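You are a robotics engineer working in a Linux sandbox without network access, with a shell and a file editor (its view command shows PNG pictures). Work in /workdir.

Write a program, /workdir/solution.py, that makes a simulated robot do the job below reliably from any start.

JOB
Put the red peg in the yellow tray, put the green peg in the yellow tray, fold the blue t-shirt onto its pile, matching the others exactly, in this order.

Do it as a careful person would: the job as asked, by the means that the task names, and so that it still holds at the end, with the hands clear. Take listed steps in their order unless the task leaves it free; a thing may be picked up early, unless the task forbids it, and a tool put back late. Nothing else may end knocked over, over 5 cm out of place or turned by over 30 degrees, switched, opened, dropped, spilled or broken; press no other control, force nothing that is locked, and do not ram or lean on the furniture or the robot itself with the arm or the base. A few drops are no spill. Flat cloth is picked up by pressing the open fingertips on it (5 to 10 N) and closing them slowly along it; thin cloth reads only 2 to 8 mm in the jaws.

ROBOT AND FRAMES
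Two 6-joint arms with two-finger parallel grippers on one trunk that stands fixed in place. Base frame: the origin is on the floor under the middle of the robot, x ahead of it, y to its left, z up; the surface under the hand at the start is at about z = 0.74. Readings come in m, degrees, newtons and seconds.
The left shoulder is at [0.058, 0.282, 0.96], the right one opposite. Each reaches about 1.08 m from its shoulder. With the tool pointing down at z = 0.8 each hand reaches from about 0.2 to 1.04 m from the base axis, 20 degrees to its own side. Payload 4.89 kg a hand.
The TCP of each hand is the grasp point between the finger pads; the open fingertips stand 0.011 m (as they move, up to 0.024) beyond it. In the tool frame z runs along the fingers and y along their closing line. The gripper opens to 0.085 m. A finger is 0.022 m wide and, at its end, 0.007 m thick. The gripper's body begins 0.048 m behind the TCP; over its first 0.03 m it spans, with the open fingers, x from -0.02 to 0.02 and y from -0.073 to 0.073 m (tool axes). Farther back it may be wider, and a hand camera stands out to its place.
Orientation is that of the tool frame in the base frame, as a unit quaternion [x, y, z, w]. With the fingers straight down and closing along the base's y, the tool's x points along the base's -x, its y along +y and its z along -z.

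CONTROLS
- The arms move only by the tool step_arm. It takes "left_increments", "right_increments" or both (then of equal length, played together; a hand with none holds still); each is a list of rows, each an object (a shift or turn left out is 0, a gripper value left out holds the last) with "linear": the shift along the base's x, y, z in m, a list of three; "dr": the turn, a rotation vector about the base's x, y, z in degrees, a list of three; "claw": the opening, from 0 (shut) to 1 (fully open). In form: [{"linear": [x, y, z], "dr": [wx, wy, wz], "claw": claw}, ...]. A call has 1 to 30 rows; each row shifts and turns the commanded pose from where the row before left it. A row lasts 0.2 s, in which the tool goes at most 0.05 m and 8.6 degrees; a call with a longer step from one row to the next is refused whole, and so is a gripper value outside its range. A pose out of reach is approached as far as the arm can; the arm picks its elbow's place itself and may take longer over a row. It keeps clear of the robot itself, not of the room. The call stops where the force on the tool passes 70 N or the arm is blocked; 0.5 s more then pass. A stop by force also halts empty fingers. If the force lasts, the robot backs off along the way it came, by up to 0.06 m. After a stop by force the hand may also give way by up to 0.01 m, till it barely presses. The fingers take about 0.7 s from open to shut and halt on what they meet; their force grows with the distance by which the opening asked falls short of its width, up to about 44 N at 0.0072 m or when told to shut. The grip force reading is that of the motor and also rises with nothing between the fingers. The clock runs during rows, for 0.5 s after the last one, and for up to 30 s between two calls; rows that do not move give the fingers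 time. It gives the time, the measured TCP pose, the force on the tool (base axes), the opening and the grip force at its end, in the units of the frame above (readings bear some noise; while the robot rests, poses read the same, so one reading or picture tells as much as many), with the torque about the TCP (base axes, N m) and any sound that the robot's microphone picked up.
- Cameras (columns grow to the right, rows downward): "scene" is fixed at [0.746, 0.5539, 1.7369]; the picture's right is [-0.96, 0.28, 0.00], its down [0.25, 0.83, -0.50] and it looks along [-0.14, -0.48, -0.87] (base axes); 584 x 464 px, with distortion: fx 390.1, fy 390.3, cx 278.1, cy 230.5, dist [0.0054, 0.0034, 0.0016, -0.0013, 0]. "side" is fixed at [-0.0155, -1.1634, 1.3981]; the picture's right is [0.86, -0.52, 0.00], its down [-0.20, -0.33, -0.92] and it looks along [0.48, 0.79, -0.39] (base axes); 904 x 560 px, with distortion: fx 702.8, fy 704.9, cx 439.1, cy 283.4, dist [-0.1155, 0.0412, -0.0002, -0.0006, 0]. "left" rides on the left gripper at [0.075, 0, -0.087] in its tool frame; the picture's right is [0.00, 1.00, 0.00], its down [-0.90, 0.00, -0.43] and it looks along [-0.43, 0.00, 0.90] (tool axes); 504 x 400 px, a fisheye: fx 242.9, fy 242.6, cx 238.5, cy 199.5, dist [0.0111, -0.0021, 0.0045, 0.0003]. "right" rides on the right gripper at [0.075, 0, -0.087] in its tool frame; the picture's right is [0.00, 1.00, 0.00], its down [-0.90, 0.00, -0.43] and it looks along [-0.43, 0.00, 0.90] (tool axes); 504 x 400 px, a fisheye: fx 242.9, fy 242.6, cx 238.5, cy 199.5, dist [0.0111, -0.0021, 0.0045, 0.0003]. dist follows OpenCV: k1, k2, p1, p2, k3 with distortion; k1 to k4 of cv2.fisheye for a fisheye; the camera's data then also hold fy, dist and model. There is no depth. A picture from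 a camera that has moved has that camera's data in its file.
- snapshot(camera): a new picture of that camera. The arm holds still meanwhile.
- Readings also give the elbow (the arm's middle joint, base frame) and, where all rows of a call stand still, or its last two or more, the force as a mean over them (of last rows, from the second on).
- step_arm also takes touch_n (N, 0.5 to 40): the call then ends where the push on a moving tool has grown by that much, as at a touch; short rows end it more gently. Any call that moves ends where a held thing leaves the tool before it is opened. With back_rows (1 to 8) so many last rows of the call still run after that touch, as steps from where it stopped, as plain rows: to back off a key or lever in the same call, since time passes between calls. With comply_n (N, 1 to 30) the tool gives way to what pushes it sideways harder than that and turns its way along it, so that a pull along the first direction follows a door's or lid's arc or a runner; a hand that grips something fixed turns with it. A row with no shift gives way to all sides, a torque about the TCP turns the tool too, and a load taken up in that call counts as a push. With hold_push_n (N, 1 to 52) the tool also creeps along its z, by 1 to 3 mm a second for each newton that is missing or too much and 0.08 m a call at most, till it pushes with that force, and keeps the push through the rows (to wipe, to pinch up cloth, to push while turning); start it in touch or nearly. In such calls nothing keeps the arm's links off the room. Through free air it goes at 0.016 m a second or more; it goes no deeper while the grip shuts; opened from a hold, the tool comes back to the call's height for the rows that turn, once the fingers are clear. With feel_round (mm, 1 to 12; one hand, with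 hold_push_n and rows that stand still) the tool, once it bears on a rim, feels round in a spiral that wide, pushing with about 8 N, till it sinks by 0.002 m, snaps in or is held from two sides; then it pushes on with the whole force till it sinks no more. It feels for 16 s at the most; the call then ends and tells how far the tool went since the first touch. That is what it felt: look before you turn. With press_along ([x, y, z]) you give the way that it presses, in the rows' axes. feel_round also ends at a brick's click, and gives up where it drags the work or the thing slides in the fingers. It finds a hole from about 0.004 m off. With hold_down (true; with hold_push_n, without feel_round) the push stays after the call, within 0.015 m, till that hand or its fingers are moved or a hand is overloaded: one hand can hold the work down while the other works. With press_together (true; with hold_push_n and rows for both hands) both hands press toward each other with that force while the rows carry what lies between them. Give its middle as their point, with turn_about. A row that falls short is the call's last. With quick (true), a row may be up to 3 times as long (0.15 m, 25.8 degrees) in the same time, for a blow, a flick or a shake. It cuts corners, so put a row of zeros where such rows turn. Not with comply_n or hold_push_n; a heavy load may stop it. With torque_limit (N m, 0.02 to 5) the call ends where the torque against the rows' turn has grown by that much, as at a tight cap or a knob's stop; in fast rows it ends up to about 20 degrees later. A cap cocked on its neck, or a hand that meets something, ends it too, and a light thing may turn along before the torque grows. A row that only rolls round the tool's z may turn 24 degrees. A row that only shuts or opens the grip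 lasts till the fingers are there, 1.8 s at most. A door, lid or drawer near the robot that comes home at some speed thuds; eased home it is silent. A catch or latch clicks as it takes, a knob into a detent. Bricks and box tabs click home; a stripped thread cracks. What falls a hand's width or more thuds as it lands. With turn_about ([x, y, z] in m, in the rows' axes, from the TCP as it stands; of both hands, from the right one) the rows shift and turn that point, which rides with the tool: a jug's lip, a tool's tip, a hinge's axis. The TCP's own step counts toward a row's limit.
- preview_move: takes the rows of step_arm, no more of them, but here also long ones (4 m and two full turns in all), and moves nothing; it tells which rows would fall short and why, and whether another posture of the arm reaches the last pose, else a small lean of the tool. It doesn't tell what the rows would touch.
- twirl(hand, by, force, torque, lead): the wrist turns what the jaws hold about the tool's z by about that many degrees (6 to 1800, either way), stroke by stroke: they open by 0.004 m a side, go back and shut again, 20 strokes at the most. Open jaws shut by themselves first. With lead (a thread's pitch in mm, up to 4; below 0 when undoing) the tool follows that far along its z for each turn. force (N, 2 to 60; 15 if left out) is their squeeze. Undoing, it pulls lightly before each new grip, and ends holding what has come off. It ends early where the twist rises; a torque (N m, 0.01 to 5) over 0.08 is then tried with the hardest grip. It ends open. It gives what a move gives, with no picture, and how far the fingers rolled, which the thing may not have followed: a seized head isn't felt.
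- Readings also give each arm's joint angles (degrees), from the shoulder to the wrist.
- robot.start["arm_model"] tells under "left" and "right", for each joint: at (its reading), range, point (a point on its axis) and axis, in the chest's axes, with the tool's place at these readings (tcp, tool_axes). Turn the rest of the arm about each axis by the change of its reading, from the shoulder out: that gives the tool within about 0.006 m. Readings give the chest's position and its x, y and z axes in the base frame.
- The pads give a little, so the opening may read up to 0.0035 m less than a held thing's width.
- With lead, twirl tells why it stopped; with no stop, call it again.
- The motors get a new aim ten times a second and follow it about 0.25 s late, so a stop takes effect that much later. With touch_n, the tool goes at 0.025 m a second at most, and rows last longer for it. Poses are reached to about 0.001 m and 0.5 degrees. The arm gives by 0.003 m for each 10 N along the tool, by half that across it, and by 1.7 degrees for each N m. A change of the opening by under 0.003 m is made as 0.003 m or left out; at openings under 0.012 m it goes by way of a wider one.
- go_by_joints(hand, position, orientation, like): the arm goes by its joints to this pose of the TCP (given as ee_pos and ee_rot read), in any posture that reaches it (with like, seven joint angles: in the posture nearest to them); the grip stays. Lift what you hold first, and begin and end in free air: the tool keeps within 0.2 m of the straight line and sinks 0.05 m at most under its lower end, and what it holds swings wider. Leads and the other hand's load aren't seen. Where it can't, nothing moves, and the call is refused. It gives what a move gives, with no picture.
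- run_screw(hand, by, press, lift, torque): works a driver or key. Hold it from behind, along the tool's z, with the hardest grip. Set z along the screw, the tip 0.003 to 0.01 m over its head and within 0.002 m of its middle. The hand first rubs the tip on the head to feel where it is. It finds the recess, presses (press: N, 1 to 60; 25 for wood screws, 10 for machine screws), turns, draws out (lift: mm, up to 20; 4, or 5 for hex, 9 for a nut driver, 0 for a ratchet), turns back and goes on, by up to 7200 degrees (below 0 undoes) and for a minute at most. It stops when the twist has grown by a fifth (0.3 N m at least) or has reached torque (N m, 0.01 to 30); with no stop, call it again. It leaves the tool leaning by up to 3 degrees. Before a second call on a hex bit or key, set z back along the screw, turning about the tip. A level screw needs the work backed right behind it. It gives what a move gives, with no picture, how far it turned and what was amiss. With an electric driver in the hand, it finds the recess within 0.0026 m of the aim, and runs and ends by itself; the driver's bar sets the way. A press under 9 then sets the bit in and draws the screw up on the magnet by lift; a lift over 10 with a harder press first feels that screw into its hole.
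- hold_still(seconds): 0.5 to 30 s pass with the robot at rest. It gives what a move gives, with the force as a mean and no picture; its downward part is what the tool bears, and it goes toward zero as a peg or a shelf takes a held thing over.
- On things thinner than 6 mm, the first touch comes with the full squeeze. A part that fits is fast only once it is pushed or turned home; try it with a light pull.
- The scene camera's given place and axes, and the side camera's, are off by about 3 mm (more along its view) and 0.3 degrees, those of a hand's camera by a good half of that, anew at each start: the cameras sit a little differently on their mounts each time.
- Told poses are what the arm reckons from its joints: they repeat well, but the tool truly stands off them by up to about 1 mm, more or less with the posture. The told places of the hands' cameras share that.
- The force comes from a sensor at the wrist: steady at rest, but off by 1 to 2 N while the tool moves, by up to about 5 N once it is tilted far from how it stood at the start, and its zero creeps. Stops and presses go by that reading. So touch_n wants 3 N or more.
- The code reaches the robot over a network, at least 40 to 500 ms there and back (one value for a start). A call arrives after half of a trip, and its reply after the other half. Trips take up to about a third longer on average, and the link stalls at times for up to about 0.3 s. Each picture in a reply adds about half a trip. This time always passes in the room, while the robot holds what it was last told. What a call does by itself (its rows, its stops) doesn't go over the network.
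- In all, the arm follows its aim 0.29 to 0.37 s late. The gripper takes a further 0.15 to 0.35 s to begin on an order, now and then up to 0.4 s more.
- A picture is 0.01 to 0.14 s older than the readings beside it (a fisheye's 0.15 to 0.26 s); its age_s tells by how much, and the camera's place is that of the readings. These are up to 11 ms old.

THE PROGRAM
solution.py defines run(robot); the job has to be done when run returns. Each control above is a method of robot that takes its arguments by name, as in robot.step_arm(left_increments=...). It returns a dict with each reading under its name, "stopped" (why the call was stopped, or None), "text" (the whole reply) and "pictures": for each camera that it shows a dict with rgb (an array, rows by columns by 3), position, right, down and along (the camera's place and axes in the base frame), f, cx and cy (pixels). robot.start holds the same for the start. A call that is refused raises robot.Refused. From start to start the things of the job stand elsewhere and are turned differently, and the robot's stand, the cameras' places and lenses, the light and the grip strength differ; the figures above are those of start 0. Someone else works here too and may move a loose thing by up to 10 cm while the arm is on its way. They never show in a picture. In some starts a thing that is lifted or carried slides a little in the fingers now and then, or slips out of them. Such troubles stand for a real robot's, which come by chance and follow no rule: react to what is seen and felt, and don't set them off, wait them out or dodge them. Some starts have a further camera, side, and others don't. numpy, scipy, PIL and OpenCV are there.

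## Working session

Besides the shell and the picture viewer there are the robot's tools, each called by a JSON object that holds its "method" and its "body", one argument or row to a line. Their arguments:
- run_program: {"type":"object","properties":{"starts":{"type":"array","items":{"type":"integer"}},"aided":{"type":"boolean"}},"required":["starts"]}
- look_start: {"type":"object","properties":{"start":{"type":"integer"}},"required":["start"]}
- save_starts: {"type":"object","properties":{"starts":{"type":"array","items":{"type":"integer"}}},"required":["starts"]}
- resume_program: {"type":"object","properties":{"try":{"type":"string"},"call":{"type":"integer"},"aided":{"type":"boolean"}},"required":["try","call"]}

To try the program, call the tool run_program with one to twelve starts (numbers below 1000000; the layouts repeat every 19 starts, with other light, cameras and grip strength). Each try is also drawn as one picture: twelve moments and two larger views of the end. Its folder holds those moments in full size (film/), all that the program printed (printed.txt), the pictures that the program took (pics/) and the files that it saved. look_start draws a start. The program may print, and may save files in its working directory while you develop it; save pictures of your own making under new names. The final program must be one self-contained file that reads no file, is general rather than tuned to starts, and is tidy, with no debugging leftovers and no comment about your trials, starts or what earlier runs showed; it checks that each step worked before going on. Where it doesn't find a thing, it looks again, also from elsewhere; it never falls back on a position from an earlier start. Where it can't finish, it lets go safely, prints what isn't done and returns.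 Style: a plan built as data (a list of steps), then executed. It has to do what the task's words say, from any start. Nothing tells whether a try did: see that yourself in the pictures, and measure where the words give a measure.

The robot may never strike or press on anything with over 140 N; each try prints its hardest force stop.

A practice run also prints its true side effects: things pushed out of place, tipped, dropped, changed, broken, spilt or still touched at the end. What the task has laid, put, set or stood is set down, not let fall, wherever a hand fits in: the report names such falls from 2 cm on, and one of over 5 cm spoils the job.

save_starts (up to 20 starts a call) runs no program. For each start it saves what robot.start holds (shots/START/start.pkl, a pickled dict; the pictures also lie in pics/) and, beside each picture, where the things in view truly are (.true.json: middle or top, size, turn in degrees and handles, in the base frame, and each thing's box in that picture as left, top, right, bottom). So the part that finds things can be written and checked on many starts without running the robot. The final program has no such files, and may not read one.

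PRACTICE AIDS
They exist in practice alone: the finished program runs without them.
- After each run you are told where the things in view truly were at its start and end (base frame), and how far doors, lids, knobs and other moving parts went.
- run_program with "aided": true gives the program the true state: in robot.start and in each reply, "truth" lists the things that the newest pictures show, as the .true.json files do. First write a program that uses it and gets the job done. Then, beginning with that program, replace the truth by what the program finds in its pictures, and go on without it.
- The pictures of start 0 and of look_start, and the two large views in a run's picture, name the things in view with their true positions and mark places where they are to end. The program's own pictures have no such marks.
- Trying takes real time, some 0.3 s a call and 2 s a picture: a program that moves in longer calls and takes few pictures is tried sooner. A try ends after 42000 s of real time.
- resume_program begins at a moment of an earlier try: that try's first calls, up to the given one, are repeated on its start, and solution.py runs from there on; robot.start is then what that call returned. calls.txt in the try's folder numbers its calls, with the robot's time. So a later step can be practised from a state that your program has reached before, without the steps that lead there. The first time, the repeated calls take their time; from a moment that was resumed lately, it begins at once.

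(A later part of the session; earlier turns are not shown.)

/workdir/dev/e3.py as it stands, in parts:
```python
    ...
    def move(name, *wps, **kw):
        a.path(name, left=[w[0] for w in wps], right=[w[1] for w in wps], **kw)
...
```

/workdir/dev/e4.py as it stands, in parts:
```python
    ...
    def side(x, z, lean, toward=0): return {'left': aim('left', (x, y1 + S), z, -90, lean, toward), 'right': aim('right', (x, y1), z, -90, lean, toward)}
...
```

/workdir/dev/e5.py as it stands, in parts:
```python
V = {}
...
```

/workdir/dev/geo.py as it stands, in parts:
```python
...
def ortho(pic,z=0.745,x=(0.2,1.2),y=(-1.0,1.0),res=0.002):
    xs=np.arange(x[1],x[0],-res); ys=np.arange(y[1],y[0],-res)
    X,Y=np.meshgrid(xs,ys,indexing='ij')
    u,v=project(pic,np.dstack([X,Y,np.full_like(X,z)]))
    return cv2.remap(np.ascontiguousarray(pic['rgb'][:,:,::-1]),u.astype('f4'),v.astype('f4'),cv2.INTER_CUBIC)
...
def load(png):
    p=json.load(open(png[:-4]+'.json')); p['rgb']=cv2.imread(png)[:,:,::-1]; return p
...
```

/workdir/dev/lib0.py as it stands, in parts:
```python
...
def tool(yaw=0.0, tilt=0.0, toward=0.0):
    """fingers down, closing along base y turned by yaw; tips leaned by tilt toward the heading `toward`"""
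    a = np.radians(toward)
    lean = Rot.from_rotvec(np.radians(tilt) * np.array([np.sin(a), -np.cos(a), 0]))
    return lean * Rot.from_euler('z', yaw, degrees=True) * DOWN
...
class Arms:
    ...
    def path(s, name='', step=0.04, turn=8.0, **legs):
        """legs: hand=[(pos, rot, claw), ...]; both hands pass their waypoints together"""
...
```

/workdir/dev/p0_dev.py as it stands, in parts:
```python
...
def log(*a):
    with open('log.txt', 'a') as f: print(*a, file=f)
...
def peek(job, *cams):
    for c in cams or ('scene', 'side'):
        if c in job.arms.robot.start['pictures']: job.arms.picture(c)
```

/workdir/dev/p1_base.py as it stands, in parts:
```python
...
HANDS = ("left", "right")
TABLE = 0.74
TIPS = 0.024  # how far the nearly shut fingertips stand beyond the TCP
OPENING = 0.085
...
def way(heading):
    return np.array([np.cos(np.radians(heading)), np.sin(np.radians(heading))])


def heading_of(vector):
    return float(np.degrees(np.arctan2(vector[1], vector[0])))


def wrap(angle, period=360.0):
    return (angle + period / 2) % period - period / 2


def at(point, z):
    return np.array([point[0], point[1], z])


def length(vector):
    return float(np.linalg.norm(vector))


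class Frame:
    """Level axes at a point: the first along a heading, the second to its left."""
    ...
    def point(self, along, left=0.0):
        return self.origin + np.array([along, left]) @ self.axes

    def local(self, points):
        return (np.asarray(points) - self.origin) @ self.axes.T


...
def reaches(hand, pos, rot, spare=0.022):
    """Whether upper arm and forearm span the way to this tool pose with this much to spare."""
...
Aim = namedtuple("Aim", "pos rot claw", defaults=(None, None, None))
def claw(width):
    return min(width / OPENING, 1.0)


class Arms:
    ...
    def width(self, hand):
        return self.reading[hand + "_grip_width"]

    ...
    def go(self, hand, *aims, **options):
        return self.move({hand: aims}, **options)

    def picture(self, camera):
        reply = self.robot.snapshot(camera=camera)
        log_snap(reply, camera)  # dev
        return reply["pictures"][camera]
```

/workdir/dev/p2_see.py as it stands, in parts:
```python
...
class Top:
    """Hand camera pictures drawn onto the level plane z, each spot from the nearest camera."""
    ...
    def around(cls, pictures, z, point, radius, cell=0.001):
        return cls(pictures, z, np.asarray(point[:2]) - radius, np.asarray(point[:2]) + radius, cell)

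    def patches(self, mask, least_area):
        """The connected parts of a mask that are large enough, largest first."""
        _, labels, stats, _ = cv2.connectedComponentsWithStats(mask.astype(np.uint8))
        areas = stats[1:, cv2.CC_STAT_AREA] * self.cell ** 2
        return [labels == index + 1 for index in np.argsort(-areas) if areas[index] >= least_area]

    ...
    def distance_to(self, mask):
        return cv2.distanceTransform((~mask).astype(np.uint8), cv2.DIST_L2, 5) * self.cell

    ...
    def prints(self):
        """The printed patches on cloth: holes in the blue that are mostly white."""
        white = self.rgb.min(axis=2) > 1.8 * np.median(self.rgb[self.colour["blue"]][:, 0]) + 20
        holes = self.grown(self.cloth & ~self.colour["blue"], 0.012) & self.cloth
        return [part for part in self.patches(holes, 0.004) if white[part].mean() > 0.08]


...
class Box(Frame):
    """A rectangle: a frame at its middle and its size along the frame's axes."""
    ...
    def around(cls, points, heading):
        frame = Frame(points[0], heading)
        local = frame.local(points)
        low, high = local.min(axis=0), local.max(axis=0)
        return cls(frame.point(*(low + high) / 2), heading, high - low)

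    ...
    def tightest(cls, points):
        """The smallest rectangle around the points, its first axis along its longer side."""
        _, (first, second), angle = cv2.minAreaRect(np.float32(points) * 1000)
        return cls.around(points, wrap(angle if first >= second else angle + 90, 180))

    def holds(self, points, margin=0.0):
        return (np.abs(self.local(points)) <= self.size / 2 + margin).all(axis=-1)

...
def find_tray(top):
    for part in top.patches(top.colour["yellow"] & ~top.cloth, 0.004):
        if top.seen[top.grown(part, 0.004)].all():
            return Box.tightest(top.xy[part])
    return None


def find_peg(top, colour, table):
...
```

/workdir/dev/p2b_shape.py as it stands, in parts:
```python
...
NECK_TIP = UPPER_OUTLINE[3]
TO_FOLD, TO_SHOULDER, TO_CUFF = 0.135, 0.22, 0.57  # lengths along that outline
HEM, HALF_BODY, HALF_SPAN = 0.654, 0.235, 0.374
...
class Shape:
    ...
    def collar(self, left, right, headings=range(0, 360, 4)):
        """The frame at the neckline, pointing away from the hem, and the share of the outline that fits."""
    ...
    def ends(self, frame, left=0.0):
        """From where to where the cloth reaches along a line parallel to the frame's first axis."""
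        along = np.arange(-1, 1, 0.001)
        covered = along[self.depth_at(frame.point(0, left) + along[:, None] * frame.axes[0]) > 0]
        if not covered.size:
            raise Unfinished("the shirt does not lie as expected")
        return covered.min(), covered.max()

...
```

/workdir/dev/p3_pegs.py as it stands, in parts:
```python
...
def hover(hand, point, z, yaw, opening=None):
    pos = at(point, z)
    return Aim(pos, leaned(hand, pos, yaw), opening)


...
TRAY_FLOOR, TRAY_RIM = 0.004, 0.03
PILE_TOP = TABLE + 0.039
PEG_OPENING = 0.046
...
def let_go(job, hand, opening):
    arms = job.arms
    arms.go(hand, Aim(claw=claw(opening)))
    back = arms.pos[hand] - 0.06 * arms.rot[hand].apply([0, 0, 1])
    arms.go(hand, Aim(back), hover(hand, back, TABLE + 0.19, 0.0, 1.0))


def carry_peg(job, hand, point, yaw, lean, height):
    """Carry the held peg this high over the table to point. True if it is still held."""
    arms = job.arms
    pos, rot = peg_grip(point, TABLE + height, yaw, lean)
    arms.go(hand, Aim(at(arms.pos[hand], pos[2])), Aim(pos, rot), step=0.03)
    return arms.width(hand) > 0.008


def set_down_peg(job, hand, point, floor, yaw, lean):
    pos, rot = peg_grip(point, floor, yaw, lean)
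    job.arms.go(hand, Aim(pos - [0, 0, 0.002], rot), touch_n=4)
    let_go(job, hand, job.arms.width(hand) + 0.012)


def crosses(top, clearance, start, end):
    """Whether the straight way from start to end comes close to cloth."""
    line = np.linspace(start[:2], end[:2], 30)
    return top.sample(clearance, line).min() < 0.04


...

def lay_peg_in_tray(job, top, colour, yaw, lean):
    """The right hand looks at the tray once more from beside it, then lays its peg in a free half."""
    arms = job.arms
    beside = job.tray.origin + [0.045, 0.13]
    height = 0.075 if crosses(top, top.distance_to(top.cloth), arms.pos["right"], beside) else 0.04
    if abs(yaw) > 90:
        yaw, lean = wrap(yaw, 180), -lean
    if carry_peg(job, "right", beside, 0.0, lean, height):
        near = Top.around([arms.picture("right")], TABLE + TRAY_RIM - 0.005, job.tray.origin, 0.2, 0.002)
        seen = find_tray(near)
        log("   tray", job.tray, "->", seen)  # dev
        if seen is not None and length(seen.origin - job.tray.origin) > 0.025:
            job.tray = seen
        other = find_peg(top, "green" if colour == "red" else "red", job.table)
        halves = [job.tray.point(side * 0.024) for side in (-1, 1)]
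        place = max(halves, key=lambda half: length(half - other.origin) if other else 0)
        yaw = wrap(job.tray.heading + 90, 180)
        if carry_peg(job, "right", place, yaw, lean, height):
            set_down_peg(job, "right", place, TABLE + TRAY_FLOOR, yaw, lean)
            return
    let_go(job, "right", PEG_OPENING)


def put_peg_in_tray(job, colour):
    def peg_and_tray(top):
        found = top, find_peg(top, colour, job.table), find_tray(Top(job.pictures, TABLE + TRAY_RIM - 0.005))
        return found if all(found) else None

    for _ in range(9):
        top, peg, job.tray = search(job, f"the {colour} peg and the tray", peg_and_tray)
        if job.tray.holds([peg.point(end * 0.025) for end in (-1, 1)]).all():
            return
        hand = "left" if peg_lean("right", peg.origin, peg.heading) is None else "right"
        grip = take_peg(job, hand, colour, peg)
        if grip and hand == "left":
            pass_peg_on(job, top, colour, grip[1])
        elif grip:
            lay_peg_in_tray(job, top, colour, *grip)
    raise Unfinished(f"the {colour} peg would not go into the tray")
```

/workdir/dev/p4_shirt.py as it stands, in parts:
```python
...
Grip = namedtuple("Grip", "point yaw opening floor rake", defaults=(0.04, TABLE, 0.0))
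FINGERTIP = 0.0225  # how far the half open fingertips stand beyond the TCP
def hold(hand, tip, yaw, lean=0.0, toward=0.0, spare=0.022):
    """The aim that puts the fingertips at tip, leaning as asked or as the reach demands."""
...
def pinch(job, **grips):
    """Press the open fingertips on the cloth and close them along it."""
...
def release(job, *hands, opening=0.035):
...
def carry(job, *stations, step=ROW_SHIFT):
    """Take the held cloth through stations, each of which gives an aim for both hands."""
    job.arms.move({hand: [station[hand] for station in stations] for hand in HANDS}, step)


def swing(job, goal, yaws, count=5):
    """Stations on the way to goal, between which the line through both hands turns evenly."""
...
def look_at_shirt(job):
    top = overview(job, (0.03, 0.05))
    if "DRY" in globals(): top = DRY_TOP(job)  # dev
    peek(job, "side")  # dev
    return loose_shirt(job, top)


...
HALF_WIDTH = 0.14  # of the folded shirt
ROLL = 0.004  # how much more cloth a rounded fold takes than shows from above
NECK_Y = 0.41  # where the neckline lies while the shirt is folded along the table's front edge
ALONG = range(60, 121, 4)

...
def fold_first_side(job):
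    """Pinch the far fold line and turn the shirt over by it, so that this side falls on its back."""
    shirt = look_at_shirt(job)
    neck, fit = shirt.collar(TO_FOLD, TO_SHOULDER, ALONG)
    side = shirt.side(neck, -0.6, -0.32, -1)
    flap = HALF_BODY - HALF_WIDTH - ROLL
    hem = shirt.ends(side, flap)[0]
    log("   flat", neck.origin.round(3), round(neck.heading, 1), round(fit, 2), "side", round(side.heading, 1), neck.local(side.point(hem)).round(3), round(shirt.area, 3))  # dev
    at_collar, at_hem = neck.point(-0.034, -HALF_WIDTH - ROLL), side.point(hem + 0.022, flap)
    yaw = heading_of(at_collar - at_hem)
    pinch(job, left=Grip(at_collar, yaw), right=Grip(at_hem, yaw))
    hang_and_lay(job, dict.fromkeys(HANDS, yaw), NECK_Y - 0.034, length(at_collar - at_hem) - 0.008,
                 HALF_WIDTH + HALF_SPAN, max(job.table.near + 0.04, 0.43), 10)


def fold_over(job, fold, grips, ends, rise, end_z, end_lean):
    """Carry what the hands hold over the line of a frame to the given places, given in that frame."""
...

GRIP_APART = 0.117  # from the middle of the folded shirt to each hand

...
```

```bash
cd /workdir; cat > tmp/pile.py <<'E'
import sys; sys.path.insert(0,'dev')
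from geo import *
ims=[]
for s in range(19):
    p=load(f'shots/{s}/pics/000_right.png'); T=[t for t in json.load(open(f'shots/{s}/pics/000_scene.true.json'))['things'] if t['name'].startswith('folded')]
    if not T: continue
    c=T[0]['centre']; d=np.hypot(p['position'][0]-c[0],p['position'][1]-c[1]); print(s,np.round(p['position'],2),round(d,2),[(t['centre'],t['yaw']) for t in T])
    if d<0.3 or s in (0,):
        x=(c[0]-.25,c[0]+.25); y=(c[1]-.2,c[1]+.2); im=ortho(p,0.769,x,y,0.001)
        for t,col in zip(T,((0,255,255),(255,0,255))):
            a=np.radians(t['yaw']); R=np.array([[np.cos(a),np.sin(a)],[-np.sin(a),np.cos(a)]]); P=np.array(t['centre'][:2])+np.array([[1,1],[1,-1],[-1,-1],[-1,1]])*np.array(t['size'][:2])/2@R
            cv2.polylines(im,[np.round(np.c_[(y[1]-P[:,1]),(x[1]-P[:,0])]*1000).astype('i4')],True,col,1)
        ims.append(im[:500,:400])
cv2.imwrite('tmp/pile.png',np.hstack(ims[:4]))
E
rm -f tmp/pile.png; python3 tmp/pile.py
```

```text
0 [ 0.47 -0.11  1.09] 0.33 [([0.514, -0.444, 0.769], -88.0), ([0.532, -0.449, 0.749], -91.0)]
1 [ 0.56 -0.11  1.09] 0.31 [([0.471, -0.409, 0.769], -87.0), ([0.488, -0.413, 0.749], -89.0)]
2 [ 0.56 -0.4   1.07] 0.17 [([0.56, -0.574, 0.769], -86.0), ([0.576, -0.578, 0.749], -89.0)]
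3 [ 0.57 -0.22  1.15] 0.27 [([0.522, -0.486, 0.769], -89.0), ([0.54, -0.493, 0.749], -91.0)]
4 [ 0.44 -0.23  1.14] 0.34 [([0.611, -0.525, 0.769], -91.0), ([0.628, -0.534, 0.749], -94.0)]
5 [ 0.5  -0.25  1.12] 0.25 [([0.517, -0.503, 0.769], -85.0), ([0.534, -0.504, 0.749], -87.0)]
6 [ 0.56 -0.2   1.15] 0.27 [([0.612, -0.467, 0.769], -92.0), ([0.628, -0.479, 0.749], -95.0)]
7 [ 0.49 -0.28  1.1 ] 0.29 [([0.569, -0.564, 0.769], -89.0), ([0.587, -0.571, 0.749], -92.0)]
8 [ 0.61 -0.37  1.11] 0.18 [([0.564, -0.543, 0.769], -86.0), ([0.581, -0.546, 0.749], -89.0)]
9 [ 0.57 -0.24  1.11] 0.28 [([0.56, -0.519, 0.769], -87.0), ([0.577, -0.522, 0.749], -89.0)]
10 [ 0.47 -0.12  1.14] 0.32 [([0.57, -0.424, 0.769], -88.0), ([0.588, -0.43, 0.749], -91.0)]
11 [ 0.58 -0.25  1.09] 0.28 [([0.513, -0.527, 0.769], -89.0), ([0.531, -0.534, 0.749], -92.0)]
12 [ 0.6  -0.22  1.1 ] 0.25 [([0.508, -0.448, 0.769], -90.0), ([0.525, -0.456, 0.749], -93.0)]
13 [ 0.6  -0.34  1.08] 0.25 [([0.572, -0.586, 0.769], -89.0), ([0.59, -0.593, 0.749], -91.0)]
14 [ 0.46 -0.32  1.1 ] 0.33 [([0.664, -0.576, 0.769], -88.0), ([0.682, -0.582, 0.749], -91.0)]
16 [ 0.61 -0.35  1.13] 0.22 [([0.616, -0.575, 0.769], -87.0), ([0.632, -0.578, 0.749], -89.0)]
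17 [ 0.46 -0.16  1.12] 0.29 [([0.52, -0.443, 0.769], -88.0), ([0.537, -0.448, 0.749], -90.0)]
```

View /workdir/tmp/pile.png

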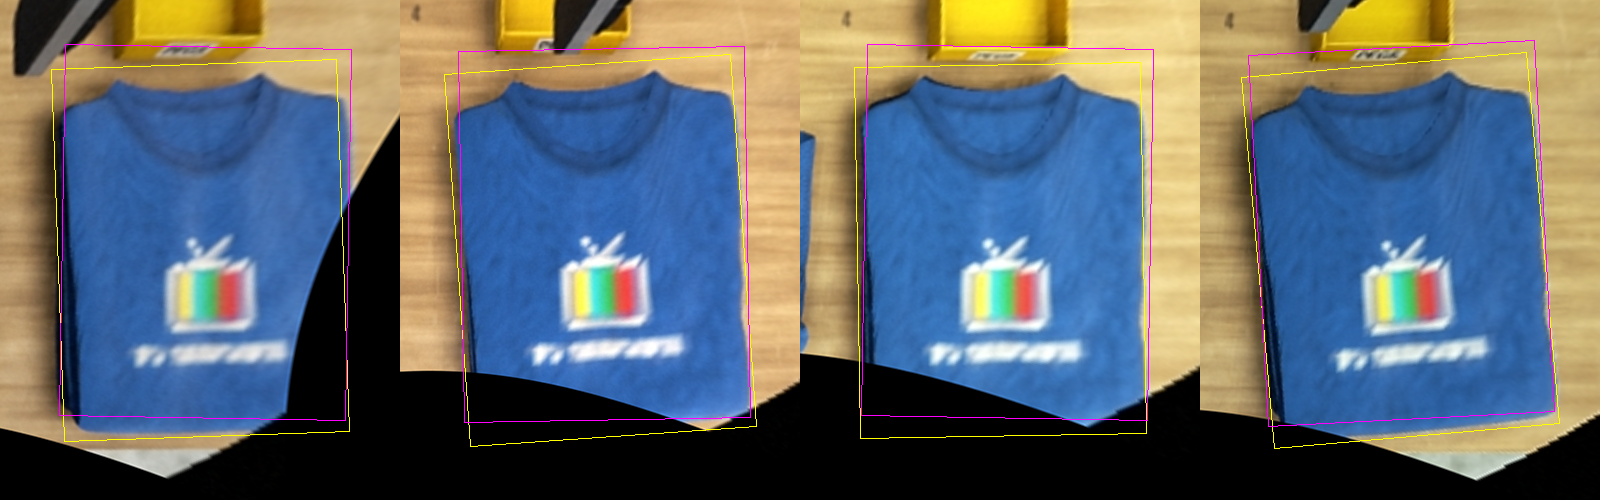

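```bash
cd /workdir; for s in 7 6 4; do echo "=== $s"; tail -32 runs/009_start$s/log.txt | grep -v snap | cut -c1-235 | tail -17; done; cat runs/009_start7/printed.txt | tail -5
```

```text
=== 7
   off 0.0 0.0
   off -0.14 0.0
   off -0.17 0.0
88 [shirt] t=174.9 rows=19 wall=182 stop=None | l [0.39, -0.446, 0.813] Fz 6.7 w 0.0036 ff 32.5 | r [0.388, -0.689, 0.81] Fz 2.8 w 0.0023 ff 32.7
     T [[0.652, -0.354, 0.742], [0.646, -0.655, 0.781], [0.662, -0.584, 0.789], [0.649, -0.433, 0.795]] [0.726, -0.499, 0.782] 0.31 0.831 [[0.389, -0.427, 0.782], [0.388, -0.7, 0.777], [0.695, -0.701, 0.791], [0.666, -0.362, 0.771]] 
     T [[0.652, -0.354, 0.742], [0.646, -0.655, 0.781], [0.662, -0.584, 0.789], [0.649, -0.433, 0.795]] [0.726, -0.499, 0.781] 0.31 0.831 [[0.389, -0.427, 0.782], [0.388, -0.7, 0.777], [0.695, -0.701, 0.791], [0.666, -0.362, 0.771]] 
91 [release<shirt] t=177.9 rows=3 wall=135 stop=None | l [0.377, -0.414, 0.874] Fz -0.3 w 0.0296 ff 0.1 | r [0.388, -0.689, 0.874] Fz -0.9 w 0.0304 ff 0.1
     T [[0.652, -0.354, 0.742], [0.646, -0.655, 0.781], [0.662, -0.584, 0.789], [0.65, -0.433, 0.794]] [0.726, -0.499, 0.781] 0.32 0.831 [[0.667, -0.363, 0.767], [0.394, -0.424, 0.788], [0.382, -0.69, 0.795], [0.696, -0.701, 0.789]] 
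92 [final<shirt] t=181.3 rows=14 wall=9 stop=None | l [0.55, 0.151, 1.151] Fz 0.3 w 0.0853 ff 0.1 | r [0.593, -0.568, 1.15] Fz -0.5 w 0.0853 ff 0.0
96 [shirt] t=184.4 rows=11 wall=17 stop=None | l [0.55, 0.15, 1.15] Fz -0.2 w 0.0853 ff 0.0 | r [0.563, -0.568, 0.839] Fz -0.1 w 0.0853 ff 0.2
     T [[0.652, -0.354, 0.742], [0.646, -0.655, 0.781], [0.662, -0.584, 0.789], [0.65, -0.433, 0.794]] [0.726, -0.499, 0.781] 0.32 0.83 [[0.667, -0.363, 0.767], [0.394, -0.424, 0.788], [0.382, -0.69, 0.795], [0.696, -0.701, 0.789]] 
97 [shirt] t=187.1 rows=2 wall=96 stop=stopped in row 2 (right hand): the force on the tool changed by as much as was asked; the commanded pose now lies on the row's line, as far along as the tool got | l [0.55, 0.15, 1.15] Fz 0.2 w 0.
     T [[0.652, -0.354, 0.742], [0.646, -0.655, 0.781], [0.662, -0.583, 0.788], [0.65, -0.433, 0.794]] [0.726, -0.499, 0.781] 0.32 0.829 [[0.667, -0.363, 0.768], [0.394, -0.424, 0.788], [0.382, -0.689, 0.797], [0.696, -0.702, 0.788]] 
   SHORT 0.018 
98 [shirt] t=189.5 rows=9 wall=80 stop=None | l [0.55, 0.15, 1.15] Fz -0.2 w 0.0853 ff 0.0 | r [0.563, -0.608, 0.857] Fz -1.0 w 0.0853 ff 0.1
     T [[0.652, -0.354, 0.742], [0.643, -0.669, 0.781], [0.661, -0.612, 0.786], [0.651, -0.441, 0.791]] [0.719, -0.526, 0.781] 0.32 0.83 [[0.656, -0.353, 0.755], [0.391, -0.428, 0.798], [0.38, -0.69, 0.794], [0.698, -0.716, 0.786]] 
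99 [final<shirt] t=192.2 rows=10 wall=6 stop=None | l [0.55, 0.15, 1.15] Fz -0.2 w 0.0853 ff 0.0 | r [0.593, -0.567, 1.15] Fz -1.0 w 0.0853 ff 0.2
=== 6
   off -0.17 0.0
110 [shirt] t=212.5 rows=18 wall=348 stop=None | l [0.432, -0.378, 0.811] Fz 4.8 w 0.005 ff 25.1 | r [0.428, -0.548, 0.813] Fz 13.7 w 0.0059 ff 18.9
     T [[0.669, -0.307, 0.765], [0.658, -0.528, 0.781], [0.72, -0.46, 0.78], [0.647, -0.398, 0.796]] [0.762, -0.438, 0.781] 0.3 0.835 [[0.403, -0.351, 0.781], [0.4, -0.555, 0.788], [0.758, -0.62, 0.778], [0.762, -0.38, 0.781]] 
     T [[0.669, -0.307, 0.766], [0.658, -0.528, 0.781], [0.72, -0.46, 0.78], [0.647, -0.398, 0.796]] [0.762, -0.438, 0.781] 0.3 0.835 [[0.403, -0.351, 0.781], [0.4, -0.555, 0.789], [0.758, -0.62, 0.778], [0.762, -0.38, 0.781]] 
     T [[0.669, -0.307, 0.766], [0.658, -0.528, 0.781], [0.72, -0.46, 0.78], [0.647, -0.398, 0.796]] [0.762, -0.438, 0.781] 0.3 0.835 [[0.403, -0.351, 0.781], [0.4, -0.555, 0.788], [0.758, -0.62, 0.778], [0.762, -0.38, 0.781]] 
113 [release<shirt] t=216.1 rows=3 wall=128 stop=None | l [0.419, -0.35, 0.873] Fz 0.3 w 0.0297 ff 0.1 | r [0.426, -0.548, 0.872] Fz 0.9 w 0.03 ff 0.0
     T [[0.669, -0.308, 0.764], [0.658, -0.528, 0.78], [0.72, -0.46, 0.78], [0.648, -0.398, 0.796]] [0.762, -0.438, 0.781] 0.3 0.835 [[0.421, -0.337, 0.774], [0.408, -0.564, 0.8], [0.758, -0.619, 0.777], [0.762, -0.38, 0.781]] 
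114 [final<shirt] t=220.1 rows=12 wall=12 stop=None | l [0.55, 0.151, 1.149] Fz 0.3 w 0.0851 ff 0.1 | r [0.633, -0.472, 1.149] Fz 0.9 w 0.0851 ff 0.0
     T [[0.669, -0.308, 0.764], [0.658, -0.528, 0.78], [0.72, -0.46, 0.78], [0.648, -0.398, 0.796]] [0.762, -0.438, 0.781] 0.3 0.835 [[0.421, -0.337, 0.775], [0.408, -0.564, 0.8], [0.758, -0.619, 0.777], [0.762, -0.38, 0.781]] 
118 [shirt] t=224.3 rows=11 wall=40 stop=None | l [0.55, 0.151, 1.149] Fz 0.3 w 0.0851 ff 0.1 | r [0.604, -0.472, 0.838] Fz 1.1 w 0.0168 ff 0.2
     T [[0.669, -0.308, 0.764], [0.658, -0.528, 0.78], [0.72, -0.46, 0.78], [0.648, -0.398, 0.796]] [0.762, -0.438, 0.781] 0.3 0.835 [[0.421, -0.337, 0.774], [0.408, -0.564, 0.8], [0.758, -0.619, 0.777], [0.762, -0.38, 0.781]] 
119 [shirt] t=226.4 rows=2 wall=56 stop=stopped in row 2 (right hand): the force on the tool changed by as much as was asked; the commanded pose now lies on the row's line, as far along as the tool got | l [0.55, 0.151, 1.149] Fz 0.3 w
     T [[0.669, -0.308, 0.764], [0.658, -0.528, 0.78], [0.72, -0.46, 0.78], [0.648, -0.398, 0.796]] [0.762, -0.438, 0.781] 0.3 0.832 [[0.421, -0.337, 0.775], [0.409, -0.563, 0.803], [0.758, -0.619, 0.777], [0.762, -0.38, 0.781]] 
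   SHORT 0.034 
120 [shirt] t=229.1 rows=10 wall=83 stop=None | l [0.55, 0.151, 1.149] Fz 0.3 w 0.0851 ff 0.1 | r [0.603, -0.511, 0.872] Fz 0.9 w 0.0168 ff 0.1
     T [[0.673, -0.313, 0.766], [0.66, -0.542, 0.781], [0.712, -0.465, 0.78], [0.652, -0.409, 0.794]] [0.754, -0.447, 0.781] 0.3 0.835 [[0.421, -0.339, 0.777], [0.408, -0.566, 0.799], [0.761, -0.62, 0.774], [0.707, -0.324, 0.779]] 
121 [final<shirt] t=232.0 rows=10 wall=11 stop=None | l [0.55, 0.15, 1.15] Fz -0.2 w 0.0851 ff 0.2 | r [0.633, -0.468, 1.149] Fz -0.2 w 0.0851 ff 0.1
=== 4
   off 0.0 0.0
   off -0.14 0.0
   off -0.17 0.0
100 [shirt] t=185.9 rows=20 wall=177 stop=None | l [0.429, -0.402, 0.81] Fz 8.0 w 0.0036 ff 37.3 | r [0.427, -0.642, 0.81] Fz 4.2 w 0.004 ff 9.6
     T [[0.687, -0.347, 0.742], [0.68, -0.603, 0.794], [0.706, -0.514, 0.781], [0.648, -0.325, 0.741]] [0.785, -0.477, 0.781] 0.33 0.839 [[0.43, -0.384, 0.791], [0.418, -0.656, 0.787], [0.765, -0.657, 0.788], [0.778, -0.412, 0.785]] 
     T [[0.687, -0.347, 0.742], [0.68, -0.603, 0.794], [0.706, -0.514, 0.781], [0.648, -0.325, 0.741]] [0.784, -0.477, 0.781] 0.33 0.839 [[0.43, -0.384, 0.791], [0.418, -0.656, 0.787], [0.765, -0.657, 0.788], [0.778, -0.412, 0.785]] 
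103 [release<shirt] t=189.3 rows=3 wall=139 stop=None | l [0.417, -0.368, 0.869] Fz -0.4 w 0.0304 ff 0.1 | r [0.426, -0.651, 0.873] Fz -0.9 w 0.03 ff 0.1
     T [[0.687, -0.347, 0.742], [0.681, -0.603, 0.793], [0.706, -0.514, 0.78], [0.648, -0.325, 0.741]] [0.784, -0.477, 0.781] 0.33 0.838 [[0.778, -0.412, 0.785], [0.419, -0.385, 0.789], [0.422, -0.665, 0.787], [0.766, -0.657, 0.786]] 
104 [final<shirt] t=193.6 rows=13 wall=10 stop=None | l [0.549, 0.152, 1.144] Fz -0.3 w 0.0852 ff 0.1 | r [0.634, -0.528, 1.15] Fz 0.7 w 0.0852 ff 0.0
108 [pinch<shirt] t=197.3 rows=12 wall=20 stop=None | l [0.549, 0.152, 1.144] Fz 0.4 w 0.0852 ff 0.0 | r [0.602, -0.632, 0.842] Fz 0.3 w 0.0408 ff 0.1
109 [pinch<shirt] t=203.7 rows=4 wall=319 stop=None | l [0.549, 0.153, 1.145] Fz 0.6 w 0.0852 ff 0.0 | r [0.603, -0.633, 0.81] Fz 18.6 w 0.0056 ff 7.7
     T [[0.687, -0.347, 0.742], [0.679, -0.605, 0.793], [0.705, -0.516, 0.781], [0.648, -0.325, 0.741]] [0.779, -0.489, 0.785] 0.32 0.835 [[0.778, -0.419, 0.785], [0.419, -0.384, 0.789], [0.429, -0.67, 0.79], [0.748, -0.669, 0.796]] 
110 [shirt] t=205.8 rows=4 wall=91 stop=None | l [0.549, 0.152, 1.145] Fz 0.1 w 0.0852 ff 0.1 | r [0.602, -0.671, 0.813] Fz 1.1 w 0.0028 ff 38.0
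     T [[0.687, -0.347, 0.742], [0.679, -0.615, 0.79], [0.704, -0.522, 0.782], [0.648, -0.325, 0.741]] [0.771, -0.502, 0.787] 0.32 0.83 [[0.636, -0.29, 0.745], [0.419, -0.384, 0.789], [0.428, -0.671, 0.787], [0.748, -0.679, 0.791]] 
111 [release<shirt] t=207.9 rows=3 wall=59 stop=None | l [0.549, 0.152, 1.145] Fz 0.2 w 0.0852 ff 0.0 | r [0.602, -0.672, 0.879] Fz 0.0 w 0.0296 ff 0.0
     T [[0.687, -0.347, 0.742], [0.68, -0.613, 0.79], [0.703, -0.522, 0.78], [0.648, -0.325, 0.741]] [0.773, -0.502, 0.781] 0.33 0.83 [[0.689, -0.336, 0.769], [0.419, -0.385, 0.789], [0.428, -0.671, 0.787], [0.752, -0.679, 0.785]] 
112 [final<shirt] t=210.8 rows=11 wall=8 stop=None | l [0.549, 0.152, 1.145] Fz 0.3 w 0.0852 ff 0.0 | r [0.634, -0.527, 1.15] Fz 0.1 w 0.0852 ff 0.0
```

```bash
cd /workdir; grep -h "survey" runs/010_start*/log.txt | grep -v "^[0-9]"; grep -h "   tray" runs/010_start*/log.txt | head; python3 - <<'E'
import re,glob,numpy as np
for f in sorted(glob.glob('runs/0*/log.txt')):
    for l in open(f):
        m=re.match(r'\s+peg (\w+) Box\(\[(.*?)\].*-> (?:Box\(\[(.*?)\]|None)',l)
        if m:
            a=np.array(eval(m.group(2))); d=np.linalg.norm(a-eval(m.group(3))) if m.group(3) else -1
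            if d>0.012 or d<0: print(f,m.group(1),round(d,3))
        if 'left the tool' in l: print(f,l[:120])
E
cat runs/010_start0/printed.txt | head -20; head -c 1500 runs/010_start0/calls.txt
```

```text
survey [ 0.295  1.052  0.74  -0.85 ] Box([0.7762, -0.4413], -90.0, [0.1275, 0.1125]) Box([0.5094, -0.4473], 1.1, [0.3538, 0.2804])
survey [ 0.247  1.002  0.795 -0.8  ] Box([0.7262, -0.3888], -90.0, [0.1325, 0.1125]) Box([0.4677, -0.4105], 3.2, [0.3528, 0.2792])
survey [ 0.297  1.055  0.745 -0.85 ] Box([0.775, -0.4425], -90.0, [0.13, 0.12]) Box([0.5037, -0.4513], 0.0, [0.3525, 0.2775])
survey [ 0.297  1.052  0.695 -0.9  ] Box([0.7737, -0.4938], -90.0, [0.1275, 0.1175]) Box([0.5175, -0.49], 0.0, [0.35, 0.275])
survey [ 0.4    1.147  0.687 -0.895] Box([0.8712, -0.4888], -90.0, [0.1275, 0.1175]) Box([0.6042, -0.5266], -1.1, [0.3493, 0.2778])
survey [ 0.347  1.102  0.64  -0.95 ] Box([0.825, -0.54], -90.0, [0.13, 0.12]) Box([0.565, -0.5675], 0.0, [0.35, 0.275])
   tray Box([0.775, -0.4413], -90.0, [0.1275, 0.115]) -> None
   tray Box([0.775, -0.4413], -90.0, [0.1275, 0.115]) -> None
   tray Box([0.7262, -0.39], -90.0, [0.13, 0.1125]) -> None
   tray Box([0.7262, -0.3875], -90.0, [0.13, 0.1125]) -> None
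   tray Box([0.775, -0.4425], -90.0, [0.13, 0.115]) -> None
   tray Box([0.7737, -0.4413], -90.0, [0.1275, 0.1175]) -> None
   tray Box([0.7737, -0.4925], -90.0, [0.13, 0.1175]) -> None
   tray Box([0.7746, -0.493], 88.5, [0.1298, 0.1174]) -> None
   tray Box([0.8712, -0.4888], -90.0, [0.1275, 0.1175]) -> None
   tray Box([0.8712, -0.4875], -90.0, [0.13, 0.1175]) -> None
runs/008_start14/log.txt 71 [carry_peg<lay_peg_in_tray<put_peg_in_tray] t=112.6 rows=20 wall=19 stop=stopped in row 20 (right hand): the held thi
runs/010_start12/log.txt 29 [carry_peg<pass_peg_on<put_peg_in_tray] t=53.6 rows=18 wall=46 stop=stopped in row 18 (left hand): the held thing lef
runs/010_start12/log.txt 40 [carry_peg<lay_peg_in_tray<put_peg_in_tray] t=73.3 rows=12 wall=11 stop=stopped in row 9 (right hand): the held thing
1 2.6 s step_arm
2 2.7 s snapshot
3 2.9 s snapshot
4 4.2 s step_arm
5 4.3 s snapshot
6 4.5 s snapshot
7 7.8 s step_arm
8 7.9 s snapshot
9 9.4 s step_arm
10 12.0 s step_arm
11 14.2 s step_arm
12 18.4 s step_arm
13 20.7 s step_arm
14 22.1 s step_arm
15 24.1 s step_arm
16 27.3 s step_arm
17 27.4 s snapshot
18 27.6 s snapshot
19 31.2 s step_arm
20 31.3 s snapshot
21 32.7 s step_arm
22 35.3 s step_arm
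23 37.1 s step_arm
24 40.5 s step_arm
25 40.6 s snapshot
26 42.9 s step_arm
27 45.5 s step_arm
28 46.9 s step_arm
29 48.6 s step_arm
30 51.4 s step_arm
31 51.5 s snapshot
32 51.7 s snapshot
33 52.9 s step_arm
34 53.0 s snapshot
35 53.1 s snapshot
36 56.3 s step_arm
37 56.4 s snapshot
38 57.9 s step_arm
39 60.5 s step_arm
40 62.1 s step_arm
41 66.5 s step_arm
42 68.8 s step_arm
43 70.4 s step_arm
44 72.4 s step_arm
45 75.6 s step_arm
46 75.7 s snapshot
47 75.8 s snapshot
48 80.2 s step_arm
49 80.3 s snapshot
50 82.7 s step_arm
51 85.3 s step_arm
52 86.9 s step_arm
53 90.1 s step_arm
54 90.2 s snapshot
55 92.0 s step_arm
56 94.6 s step_arm
57 96.0 s step_arm
58 97.8 s step_arm
59 100.6 s step_arm
60 100.7 s snapshot
61 100.8 s snapshot
62 102.2 s step_arm
63 102.3 s snapshot
64 102.5 s snapshot
65 102.7 s snapshot
66 106.5 s step_arm
67 113.2 s step_arm
68 119.8 s step_arm
69 121.8 s step_arm
70 124.2 s step_arm
71 124.3 s snapshot
72 124.5 s snapshot
73 127.2 s step_arm
74 130.7 s step_arm
75 135.9 s step_arm
76 136.0 s snapshot
77 141.2 s step_arm
78 143.3 s step_arm
79 147.4 s step_
```

```bash
cd /workdir
cp dev/p4_shirt.py dev/p4_shirt_010.txt
python3 - <<'E'
s=open('dev/p4_shirt.py').read()
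i=s.index('GRIP_APART = 0.117')
s=s[:i]+'''def edge_grip(frame, along, edge, opening, thickness, angle=90, hand=None):
    """A grip across the folded edge that runs this far to the left of a frame, its outer finger on the table."""
    outward = frame.heading + np.sign(edge) * angle
    yaw = wrap(outward + 180, 180) - 90
    rake = np.degrees(thickness / opening) * -np.sign(way(yaw + 90) @ way(outward))
    return Grip(frame.point(along, edge - np.sign(edge) * (opening / 2 - 0.004)), yaw, opening, TABLE + thickness / 3, rake)


def stroke(job, start, end, z, opening=OPENING):
    """Draw the fingertips of the right hand over the cloth at this height."""
    rot = tool(wrap(heading_of(end - start) + 45, 180) - 45)
    z += np.interp(opening, (0.04, OPENING), (FINGERTIP, 0.011))
    job.arms.go("right", Aim(at(start, z + 0.09), rot, claw(opening)), Aim(at(start, z + 0.03)))
    job.arms.go("right", Aim(at(start, z + 0.008)), Aim(at(start, z)), Aim(), Aim(at(end, z)), Aim(), Aim(at(end, z + 0.05)), step=0.025)


def fold_in_half(job):
    """Take both shoulders and lay them on the hem."""
    shirt = look_at_shirt(job)
    neck, fit = shirt.collar(TO_FOLD, TO_FOLD, ALONG)
    sides = {"left": shirt.side(neck, -0.6, -0.08, -1), "right": shirt.side(neck, -0.6, -0.08, 1)}
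    strip = Frame(np.mean([side.origin for side in sides.values()], axis=0), np.mean([side.heading for side in sides.values()]))
    log("   strip", neck.origin.round(3), round(neck.heading, 1), round(fit, 2), [round(s.heading, 1) for s in sides.values()], strip.local(neck.origin).round(3), "widths", [np.round(shirt.ends(Frame(strip.point(u), strip.heading + 90)), 3).tolist() for u in (-0.035, -0.15, -0.3, -0.45, -0.6)])  # dev
    fold = Frame(strip.point(-HEM / 2), strip.heading - 90)
    edges = shirt.ends(Frame(strip.point(-0.04), strip.heading + 90))
    grips, ends, job.hem = {}, {}, {}
    for hand, edge in zip(HANDS, edges):
        hem, shoulder = shirt.ends(strip, np.sign(edge) * 0.12)
        log("     ", hand, round(hem, 3), round(shoulder, 3))  # dev
        grips[hand] = edge_grip(strip, shoulder - 0.028, edge, 0.04, 0.003, V["angle5"])
        job.hem[hand] = sides[hand].point(hem - 0.006)
        ends[hand] = fold.local(sides[hand].point(hem + V["land"], -np.sign(edge) * 0.013))
    job.strip = Frame(np.mean(list(job.hem.values()), axis=0), strip.heading)
    pinch(job, **grips)
    peek(job, "left", "right")  # dev
    fold_over(job, fold, grips, ends, 0.85, TABLE + 0.026, 25)


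def look_at_bundle(job):
    shirt = look_at_shirt(job)
    neck, fit = shirt.collar(TO_FOLD, TO_FOLD, [heading + 180 for heading in ALONG])
    log("   bundle", job.strip.local(neck.origin).round(3), round(neck.heading, 1), round(fit, 2), "widths", [np.round(shirt.ends(Frame(job.strip.point(u), job.strip.heading + 90)), 3).tolist() for u in (0.025, 0.15, 0.26)], "lengths", [np.round(shirt.ends(job.strip, s), 3).tolist() for s in (0.12, 0.071, 0, -0.071, -0.12)], "print", [job.strip.local(shirt.top.xy[p].mean(axis=0)).round(3) for p in shirt.top.prints() if shirt.mask[p].all()])  # dev
    return shirt, neck, fit


def smooth_collar(job):
    """The collar lands curled back: stroke it flat."""
    look_at_bundle(job)  # dev
    for left in V["strokes"]:
        stroke(job, job.strip.point(V["land"] + 0.08, left), job.strip.point(V["land"] - 0.075, left), TABLE + V["stroke_z"])


FOLDED_LENGTH = 0.363
FAR_END = 0.188  # from the middle of the pile to where the tips of the collar belong


def lay_on_pile(job):
    """Pinch all layers at both shoulders, lift the folded shirt and draw it onto the pile from the front."""
    arms, pile = job.arms, job.pile
    shirt, _, _ = look_at_bundle(job)
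    sides = [shirt.side(job.strip, 0.03, 0.26, sign) for sign in (-1, 1)]
    bundle = Frame(np.mean([side.origin for side in sides], axis=0), np.mean([side.heading for side in sides]) - 180)
    back, tips = np.mean([shirt.ends(bundle, left) for left in (-0.07, 0.07)], axis=0)
    grips = {}
    for hand, sign in zip(HANDS, (1, -1)):
        along = min(bundle.local(job.hem[hand])[0] - 0.022, shirt.ends(bundle, sign * 0.12)[1] - 0.026)
        edge = shirt.ends(Frame(bundle.point(along), bundle.heading + 90))[sign > 0]
        grips[hand] = edge_grip(bundle, along, edge, 0.045, 0.006, V["angle6"])
    pinch(job, **grips)
    peek(job, "left", "right", "side")  # dev
    turn = pile.heading - bundle.heading
    yaws = {hand: (grip.yaw, grip.yaw + turn) for hand, grip in grips.items()}
    held = {hand: bundle.local(grip.point) for hand, grip in grips.items()}
    half = (held["left"][1] - held["right"][1]) / 2 + 0.003
    end = FAR_END - 2 * max(FOLDED_LENGTH - (tips - back), 0) - tips
    shift = np.zeros(2)
    goal = at(pile.point(end + held["left"][0], half), PILE_TOP + 0.03)
    while not reaches("left", *hold("left", goal + at(shift, 0), yaws["left"][1], spare=0.006)[:2], 0.005):
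        shift -= 0.003 * way(pile.heading - 20)
    job.neck = pile.point(end + tips - NECK_TIP[0]) + shift
    log("   shift", shift.round(3), "half", round(half, 3), "end", round(end, 3), "tips", round(tips, 3), "length", round(tips - back, 3), held)  # dev

    def station(along, height, lean):
        return {hand: hold(hand, at(pile.point(along + held[hand][0], sign * half) + shift, PILE_TOP + height),
                           yaws[hand][1], lean, pile.heading, 0.006) for hand, sign in zip(HANDS, (1, -1))}

    carry(job, *({hand: hold(hand, at(bundle.point(held[hand][0] - behind, sign * half), TABLE + height), grips[hand].yaw)
                  for hand, sign in zip(HANDS, (1, -1))} for behind, height in ((0.12, 0.2), (0.2, 0.36))))
    carry(job, *swing(job, station(-0.18, 0.32, 0), yaws))
    peek(job)  # dev
    carry(job, station(-0.13, 0.26, 0), station(end - 0.12, 0.12, 10), station(end - 0.02, 0.05, V["lean"]), station(end, 0.02, V["lean"]), step=0.035)
    peek(job)  # dev
    release(job, *HANDS, opening=0.045)


def look_at_pile(job):
    pile = job.pile
    job.arms.move({"left": [Aim(at((0.55, 0.15), 1.15), tool(), 1.0)],
                   "right": [hover("right", pile.point(0.06), 1.15, pile.heading, 1.0)]})
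    top = Top.around([job.arms.picture("right")], PILE_TOP + 0.012, pile.origin, 0.32, 0.0015)
    peek(job)  # dev
    if "DRY" in globals(): return job.neck  # dev
    marks = [top.xy[printed].mean(axis=0) for printed in top.prints()]
    cloth = pile.local(top.xy[top.patches(top.cloth, 0.02)[0]])
    log("   on pile", cloth.min(axis=0).round(3), cloth.max(axis=0).round(3), "print", [pile.local(mark).round(3) for mark in marks], "reckoned neck", pile.local(job.neck).round(3))  # dev
    return marks[0] - job.print_place @ pile.axes if marks else job.neck


def draw_out(job):
    """Draw the upper half of the shirt forward until its collar lies on those of the pile."""
    pile = job.pile
    for _ in range(2):
        neck = look_at_pile(job)
        error = pile.point(FAR_END - NECK_TIP[0]) - neck
        log("   draw", pile.local(neck).round(3), error.round(3))  # dev
        if length(error) < 0.008 or length(error) > 0.13:
            break
        front = Frame(neck, pile.heading)
        if V["pull"] == "centre":
            slide(job, front.point(-0.025), error, OPENING)
        elif V["pull"] == "shoulders":
            for left in (0.085, -0.085):
                slide(job, front.point(-0.025 + (left < 0) * 0.3 * error[0], left), error * (0.7 if left < 0 else 1), 0.04)
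        else:
            pinch(job, right=Grip(front.point(-0.016), pile.heading, 0.035, PILE_TOP + 0.001))
            start = job.arms.pos["right"]
            job.arms.go("right", Aim(start + [0, 0, 0.015]), Aim(start + at(error, 0.015)), Aim(start + at(error, 0.003)), step=0.025)
            release(job, "right", opening=0.04)
        job.neck = neck + error


def slide(job, start, by, opening):
    rot = tool(job.pile.heading)
    z = PILE_TOP + 0.001 + np.interp(opening, (0.04, OPENING), (FINGERTIP, 0.011))
    job.arms.go("right", Aim(at(start, z + 0.09), rot, claw(opening)), Aim(at(start, z + 0.04)))
    job.arms.go("right", Aim(at(start, z + 0.01)), Aim(at(start, z)), Aim(), Aim(at(start + by, z)), step=0.018)
    job.arms.go("right", Aim(at(start + by, z + 0.06)))


'''
s=s.replace('''    flap = HALF_BODY - HALF_WIDTH - ROLL
''','''    flap = HALF_BODY - HALF_WIDTH - RIDGE
    marks = [neck.local(shirt.top.xy[p].mean(axis=0)) for p in shirt.top.prints() if shirt.mask[p].all()]  # dev
    job.print_place = marks[0] if marks else np.array([-0.22, 0]); log("   print", marks)  # dev
''').replace("neck.point(-0.034, -HALF_WIDTH - ROLL)","neck.point(-0.038, -HALF_WIDTH - RIDGE)").replace('''ROLL = 0.004  # how much more cloth a rounded fold takes than shows from above
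''','''ROLL = 0.004  # how much more cloth a rounded fold takes than shows from above
RIDGE = 0.012  # how far outside the line on which it is pinched a fold has to be
''').replace("NECK_Y - 0.034, length","NECK_Y - 0.038, length")
open('dev/p4_shirt.py','w').write(s)

p=open('dev/p3_pegs.py').read()
i=p.index('def lay_peg_in_tray'); j=p.index('def put_peg_in_tray')
p=p[:i]+'''def aim_at_tray(job, height):
    """Carry the peg just past the tray, until a close look finds the tray where it was expected."""
    arms = job.arms
    for _ in range(4):
        pos = at(job.tray.origin + [0.065, 0.0], TABLE + TIPS + height)
        arms.go("right", Aim(at(arms.pos["right"], pos[2])), hover("right", pos, pos[2], 0.0), step=0.03)
        if arms.width("right") < 0.008:
            return None
        top = Top.around([arms.picture("right")], TABLE + TRAY_RIM - 0.005, job.tray.origin, 0.25, 0.002)
        parts = top.patches(top.colour["yellow"] & ~top.cloth, 0.001)
        if not parts:
            return None
        points = top.xy[parts[0]]
        log("   tray", job.tray, "->", Box.tightest(points), job.tray.holds(points, 0.012).mean())  # dev
        if job.tray.holds(points, 0.012).mean() > 0.95:
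            return top
        job.tray = find_tray(top) or Box(points.mean(axis=0), job.tray.heading, job.tray.size)
    return None


def lay_peg_in_tray(job, top, colour, lean):
    """The right hand lays its peg in the free half of the tray."""
    height = 0.075 if crosses(top, top.distance_to(top.cloth), job.arms.pos["right"], job.tray.origin) else 0.045
    if aim_at_tray(job, height):
        other = find_peg(top, "green" if colour == "red" else "red", job.table)
        halves = [job.tray.point(side * 0.024) for side in (-1, 1)]
        place = max(halves, key=lambda half: length(half - other.origin) if other else 0)
        yaw = wrap(job.tray.heading + 90, 180)
        if carry_peg(job, "right", place, yaw, lean, height):
            set_down_peg(job, "right", place, TABLE + TRAY_FLOOR, yaw, lean)
            return
    let_go(job, "right", PEG_OPENING)


'''+p[j:]
print(p.count('lay_peg_in_tray(job, top, colour, *grip)'))
open('dev/p3_new.py','w').write(p)
E
grep -h "spot\|lay_peg" runs/010_start4/log.txt | cut -c1-200 | head -20
```

```text
1
   spot [0.88499977 0.075     ] 30.96376365446476
24 [carry_peg<lay_peg_in_tray<put_peg_in_tray] t=40.4 rows=17 wall=18 stop=None | l [0.57, 0.25, 1.33] Fz 0.1 w 0.0852 ff 0.1 | r [0.91, -0.358, 0.81] Fz 0.1 w 0.0176 ff 37.6
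26 [carry_peg<lay_peg_in_tray<put_peg_in_tray] t=42.7 rows=7 wall=8 stop=None | l [0.57, 0.25, 1.33] Fz -0.2 w 0.0852 ff 0.1 | r [0.865, -0.513, 0.81] Fz 0.0 w 0.0176 ff 37.8
27 [set_down_peg<lay_peg_in_tray<put_peg_in_tray] t=45.4 rows=1 wall=9 stop=stopped in row 1 (right hand): the force on the tool changed by as much as was asked; the commanded pose now lies on the row
28 [let_go<set_down_peg<lay_peg_in_tray] t=46.7 rows=1 wall=4 stop=None | l [0.571, 0.25, 1.33] Fz -0.1 w 0.0852 ff 0.1 | r [0.866, -0.513, 0.774] Fz 0.1 w 0.03 ff 0.0
29 [let_go<set_down_peg<lay_peg_in_tray] t=49.0 rows=5 wall=8 stop=None | l [0.571, 0.25, 1.33] Fz -0.1 w 0.0852 ff 0.1 | r [0.844, -0.513, 0.93] Fz -0.3 w 0.0852 ff 0.0
   spot [0.88499977 0.075     ] 30.96376365446476
53 [carry_peg<lay_peg_in_tray<put_peg_in_tray] t=88.4 rows=17 wall=17 stop=None | l [0.57, 0.251, 1.33] Fz 1.1 w 0.0852 ff 0.1 | r [0.912, -0.357, 0.81] Fz 0.2 w 0.0172 ff 37.6
55 [carry_peg<lay_peg_in_tray<put_peg_in_tray] t=90.3 rows=5 wall=8 stop=None | l [0.57, 0.251, 1.33] Fz 0.6 w 0.0852 ff 0.1 | r [0.866, -0.463, 0.81] Fz 0.0 w 0.0172 ff 38.1
56 [set_down_peg<lay_peg_in_tray<put_peg_in_tray] t=92.8 rows=1 wall=11 stop=stopped in row 1 (right hand): the force on the tool changed by as much as was asked; the commanded pose now lies on the ro
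57 [let_go<set_down_peg<lay_peg_in_tray] t=94.1 rows=1 wall=5 stop=None | l [0.57, 0.251, 1.33] Fz 0.0 w 0.0852 ff 0.3 | r [0.867, -0.463, 0.774] Fz 0.8 w 0.0296 ff 0.1
58 [let_go<set_down_peg<lay_peg_in_tray] t=96.7 rows=5 wall=8 stop=None | l [0.57, 0.251, 1.33] Fz 0.4 w 0.0852 ff 0.1 | r [0.846, -0.463, 0.929] Fz 0.3 w 0.0852 ff 0.1
```

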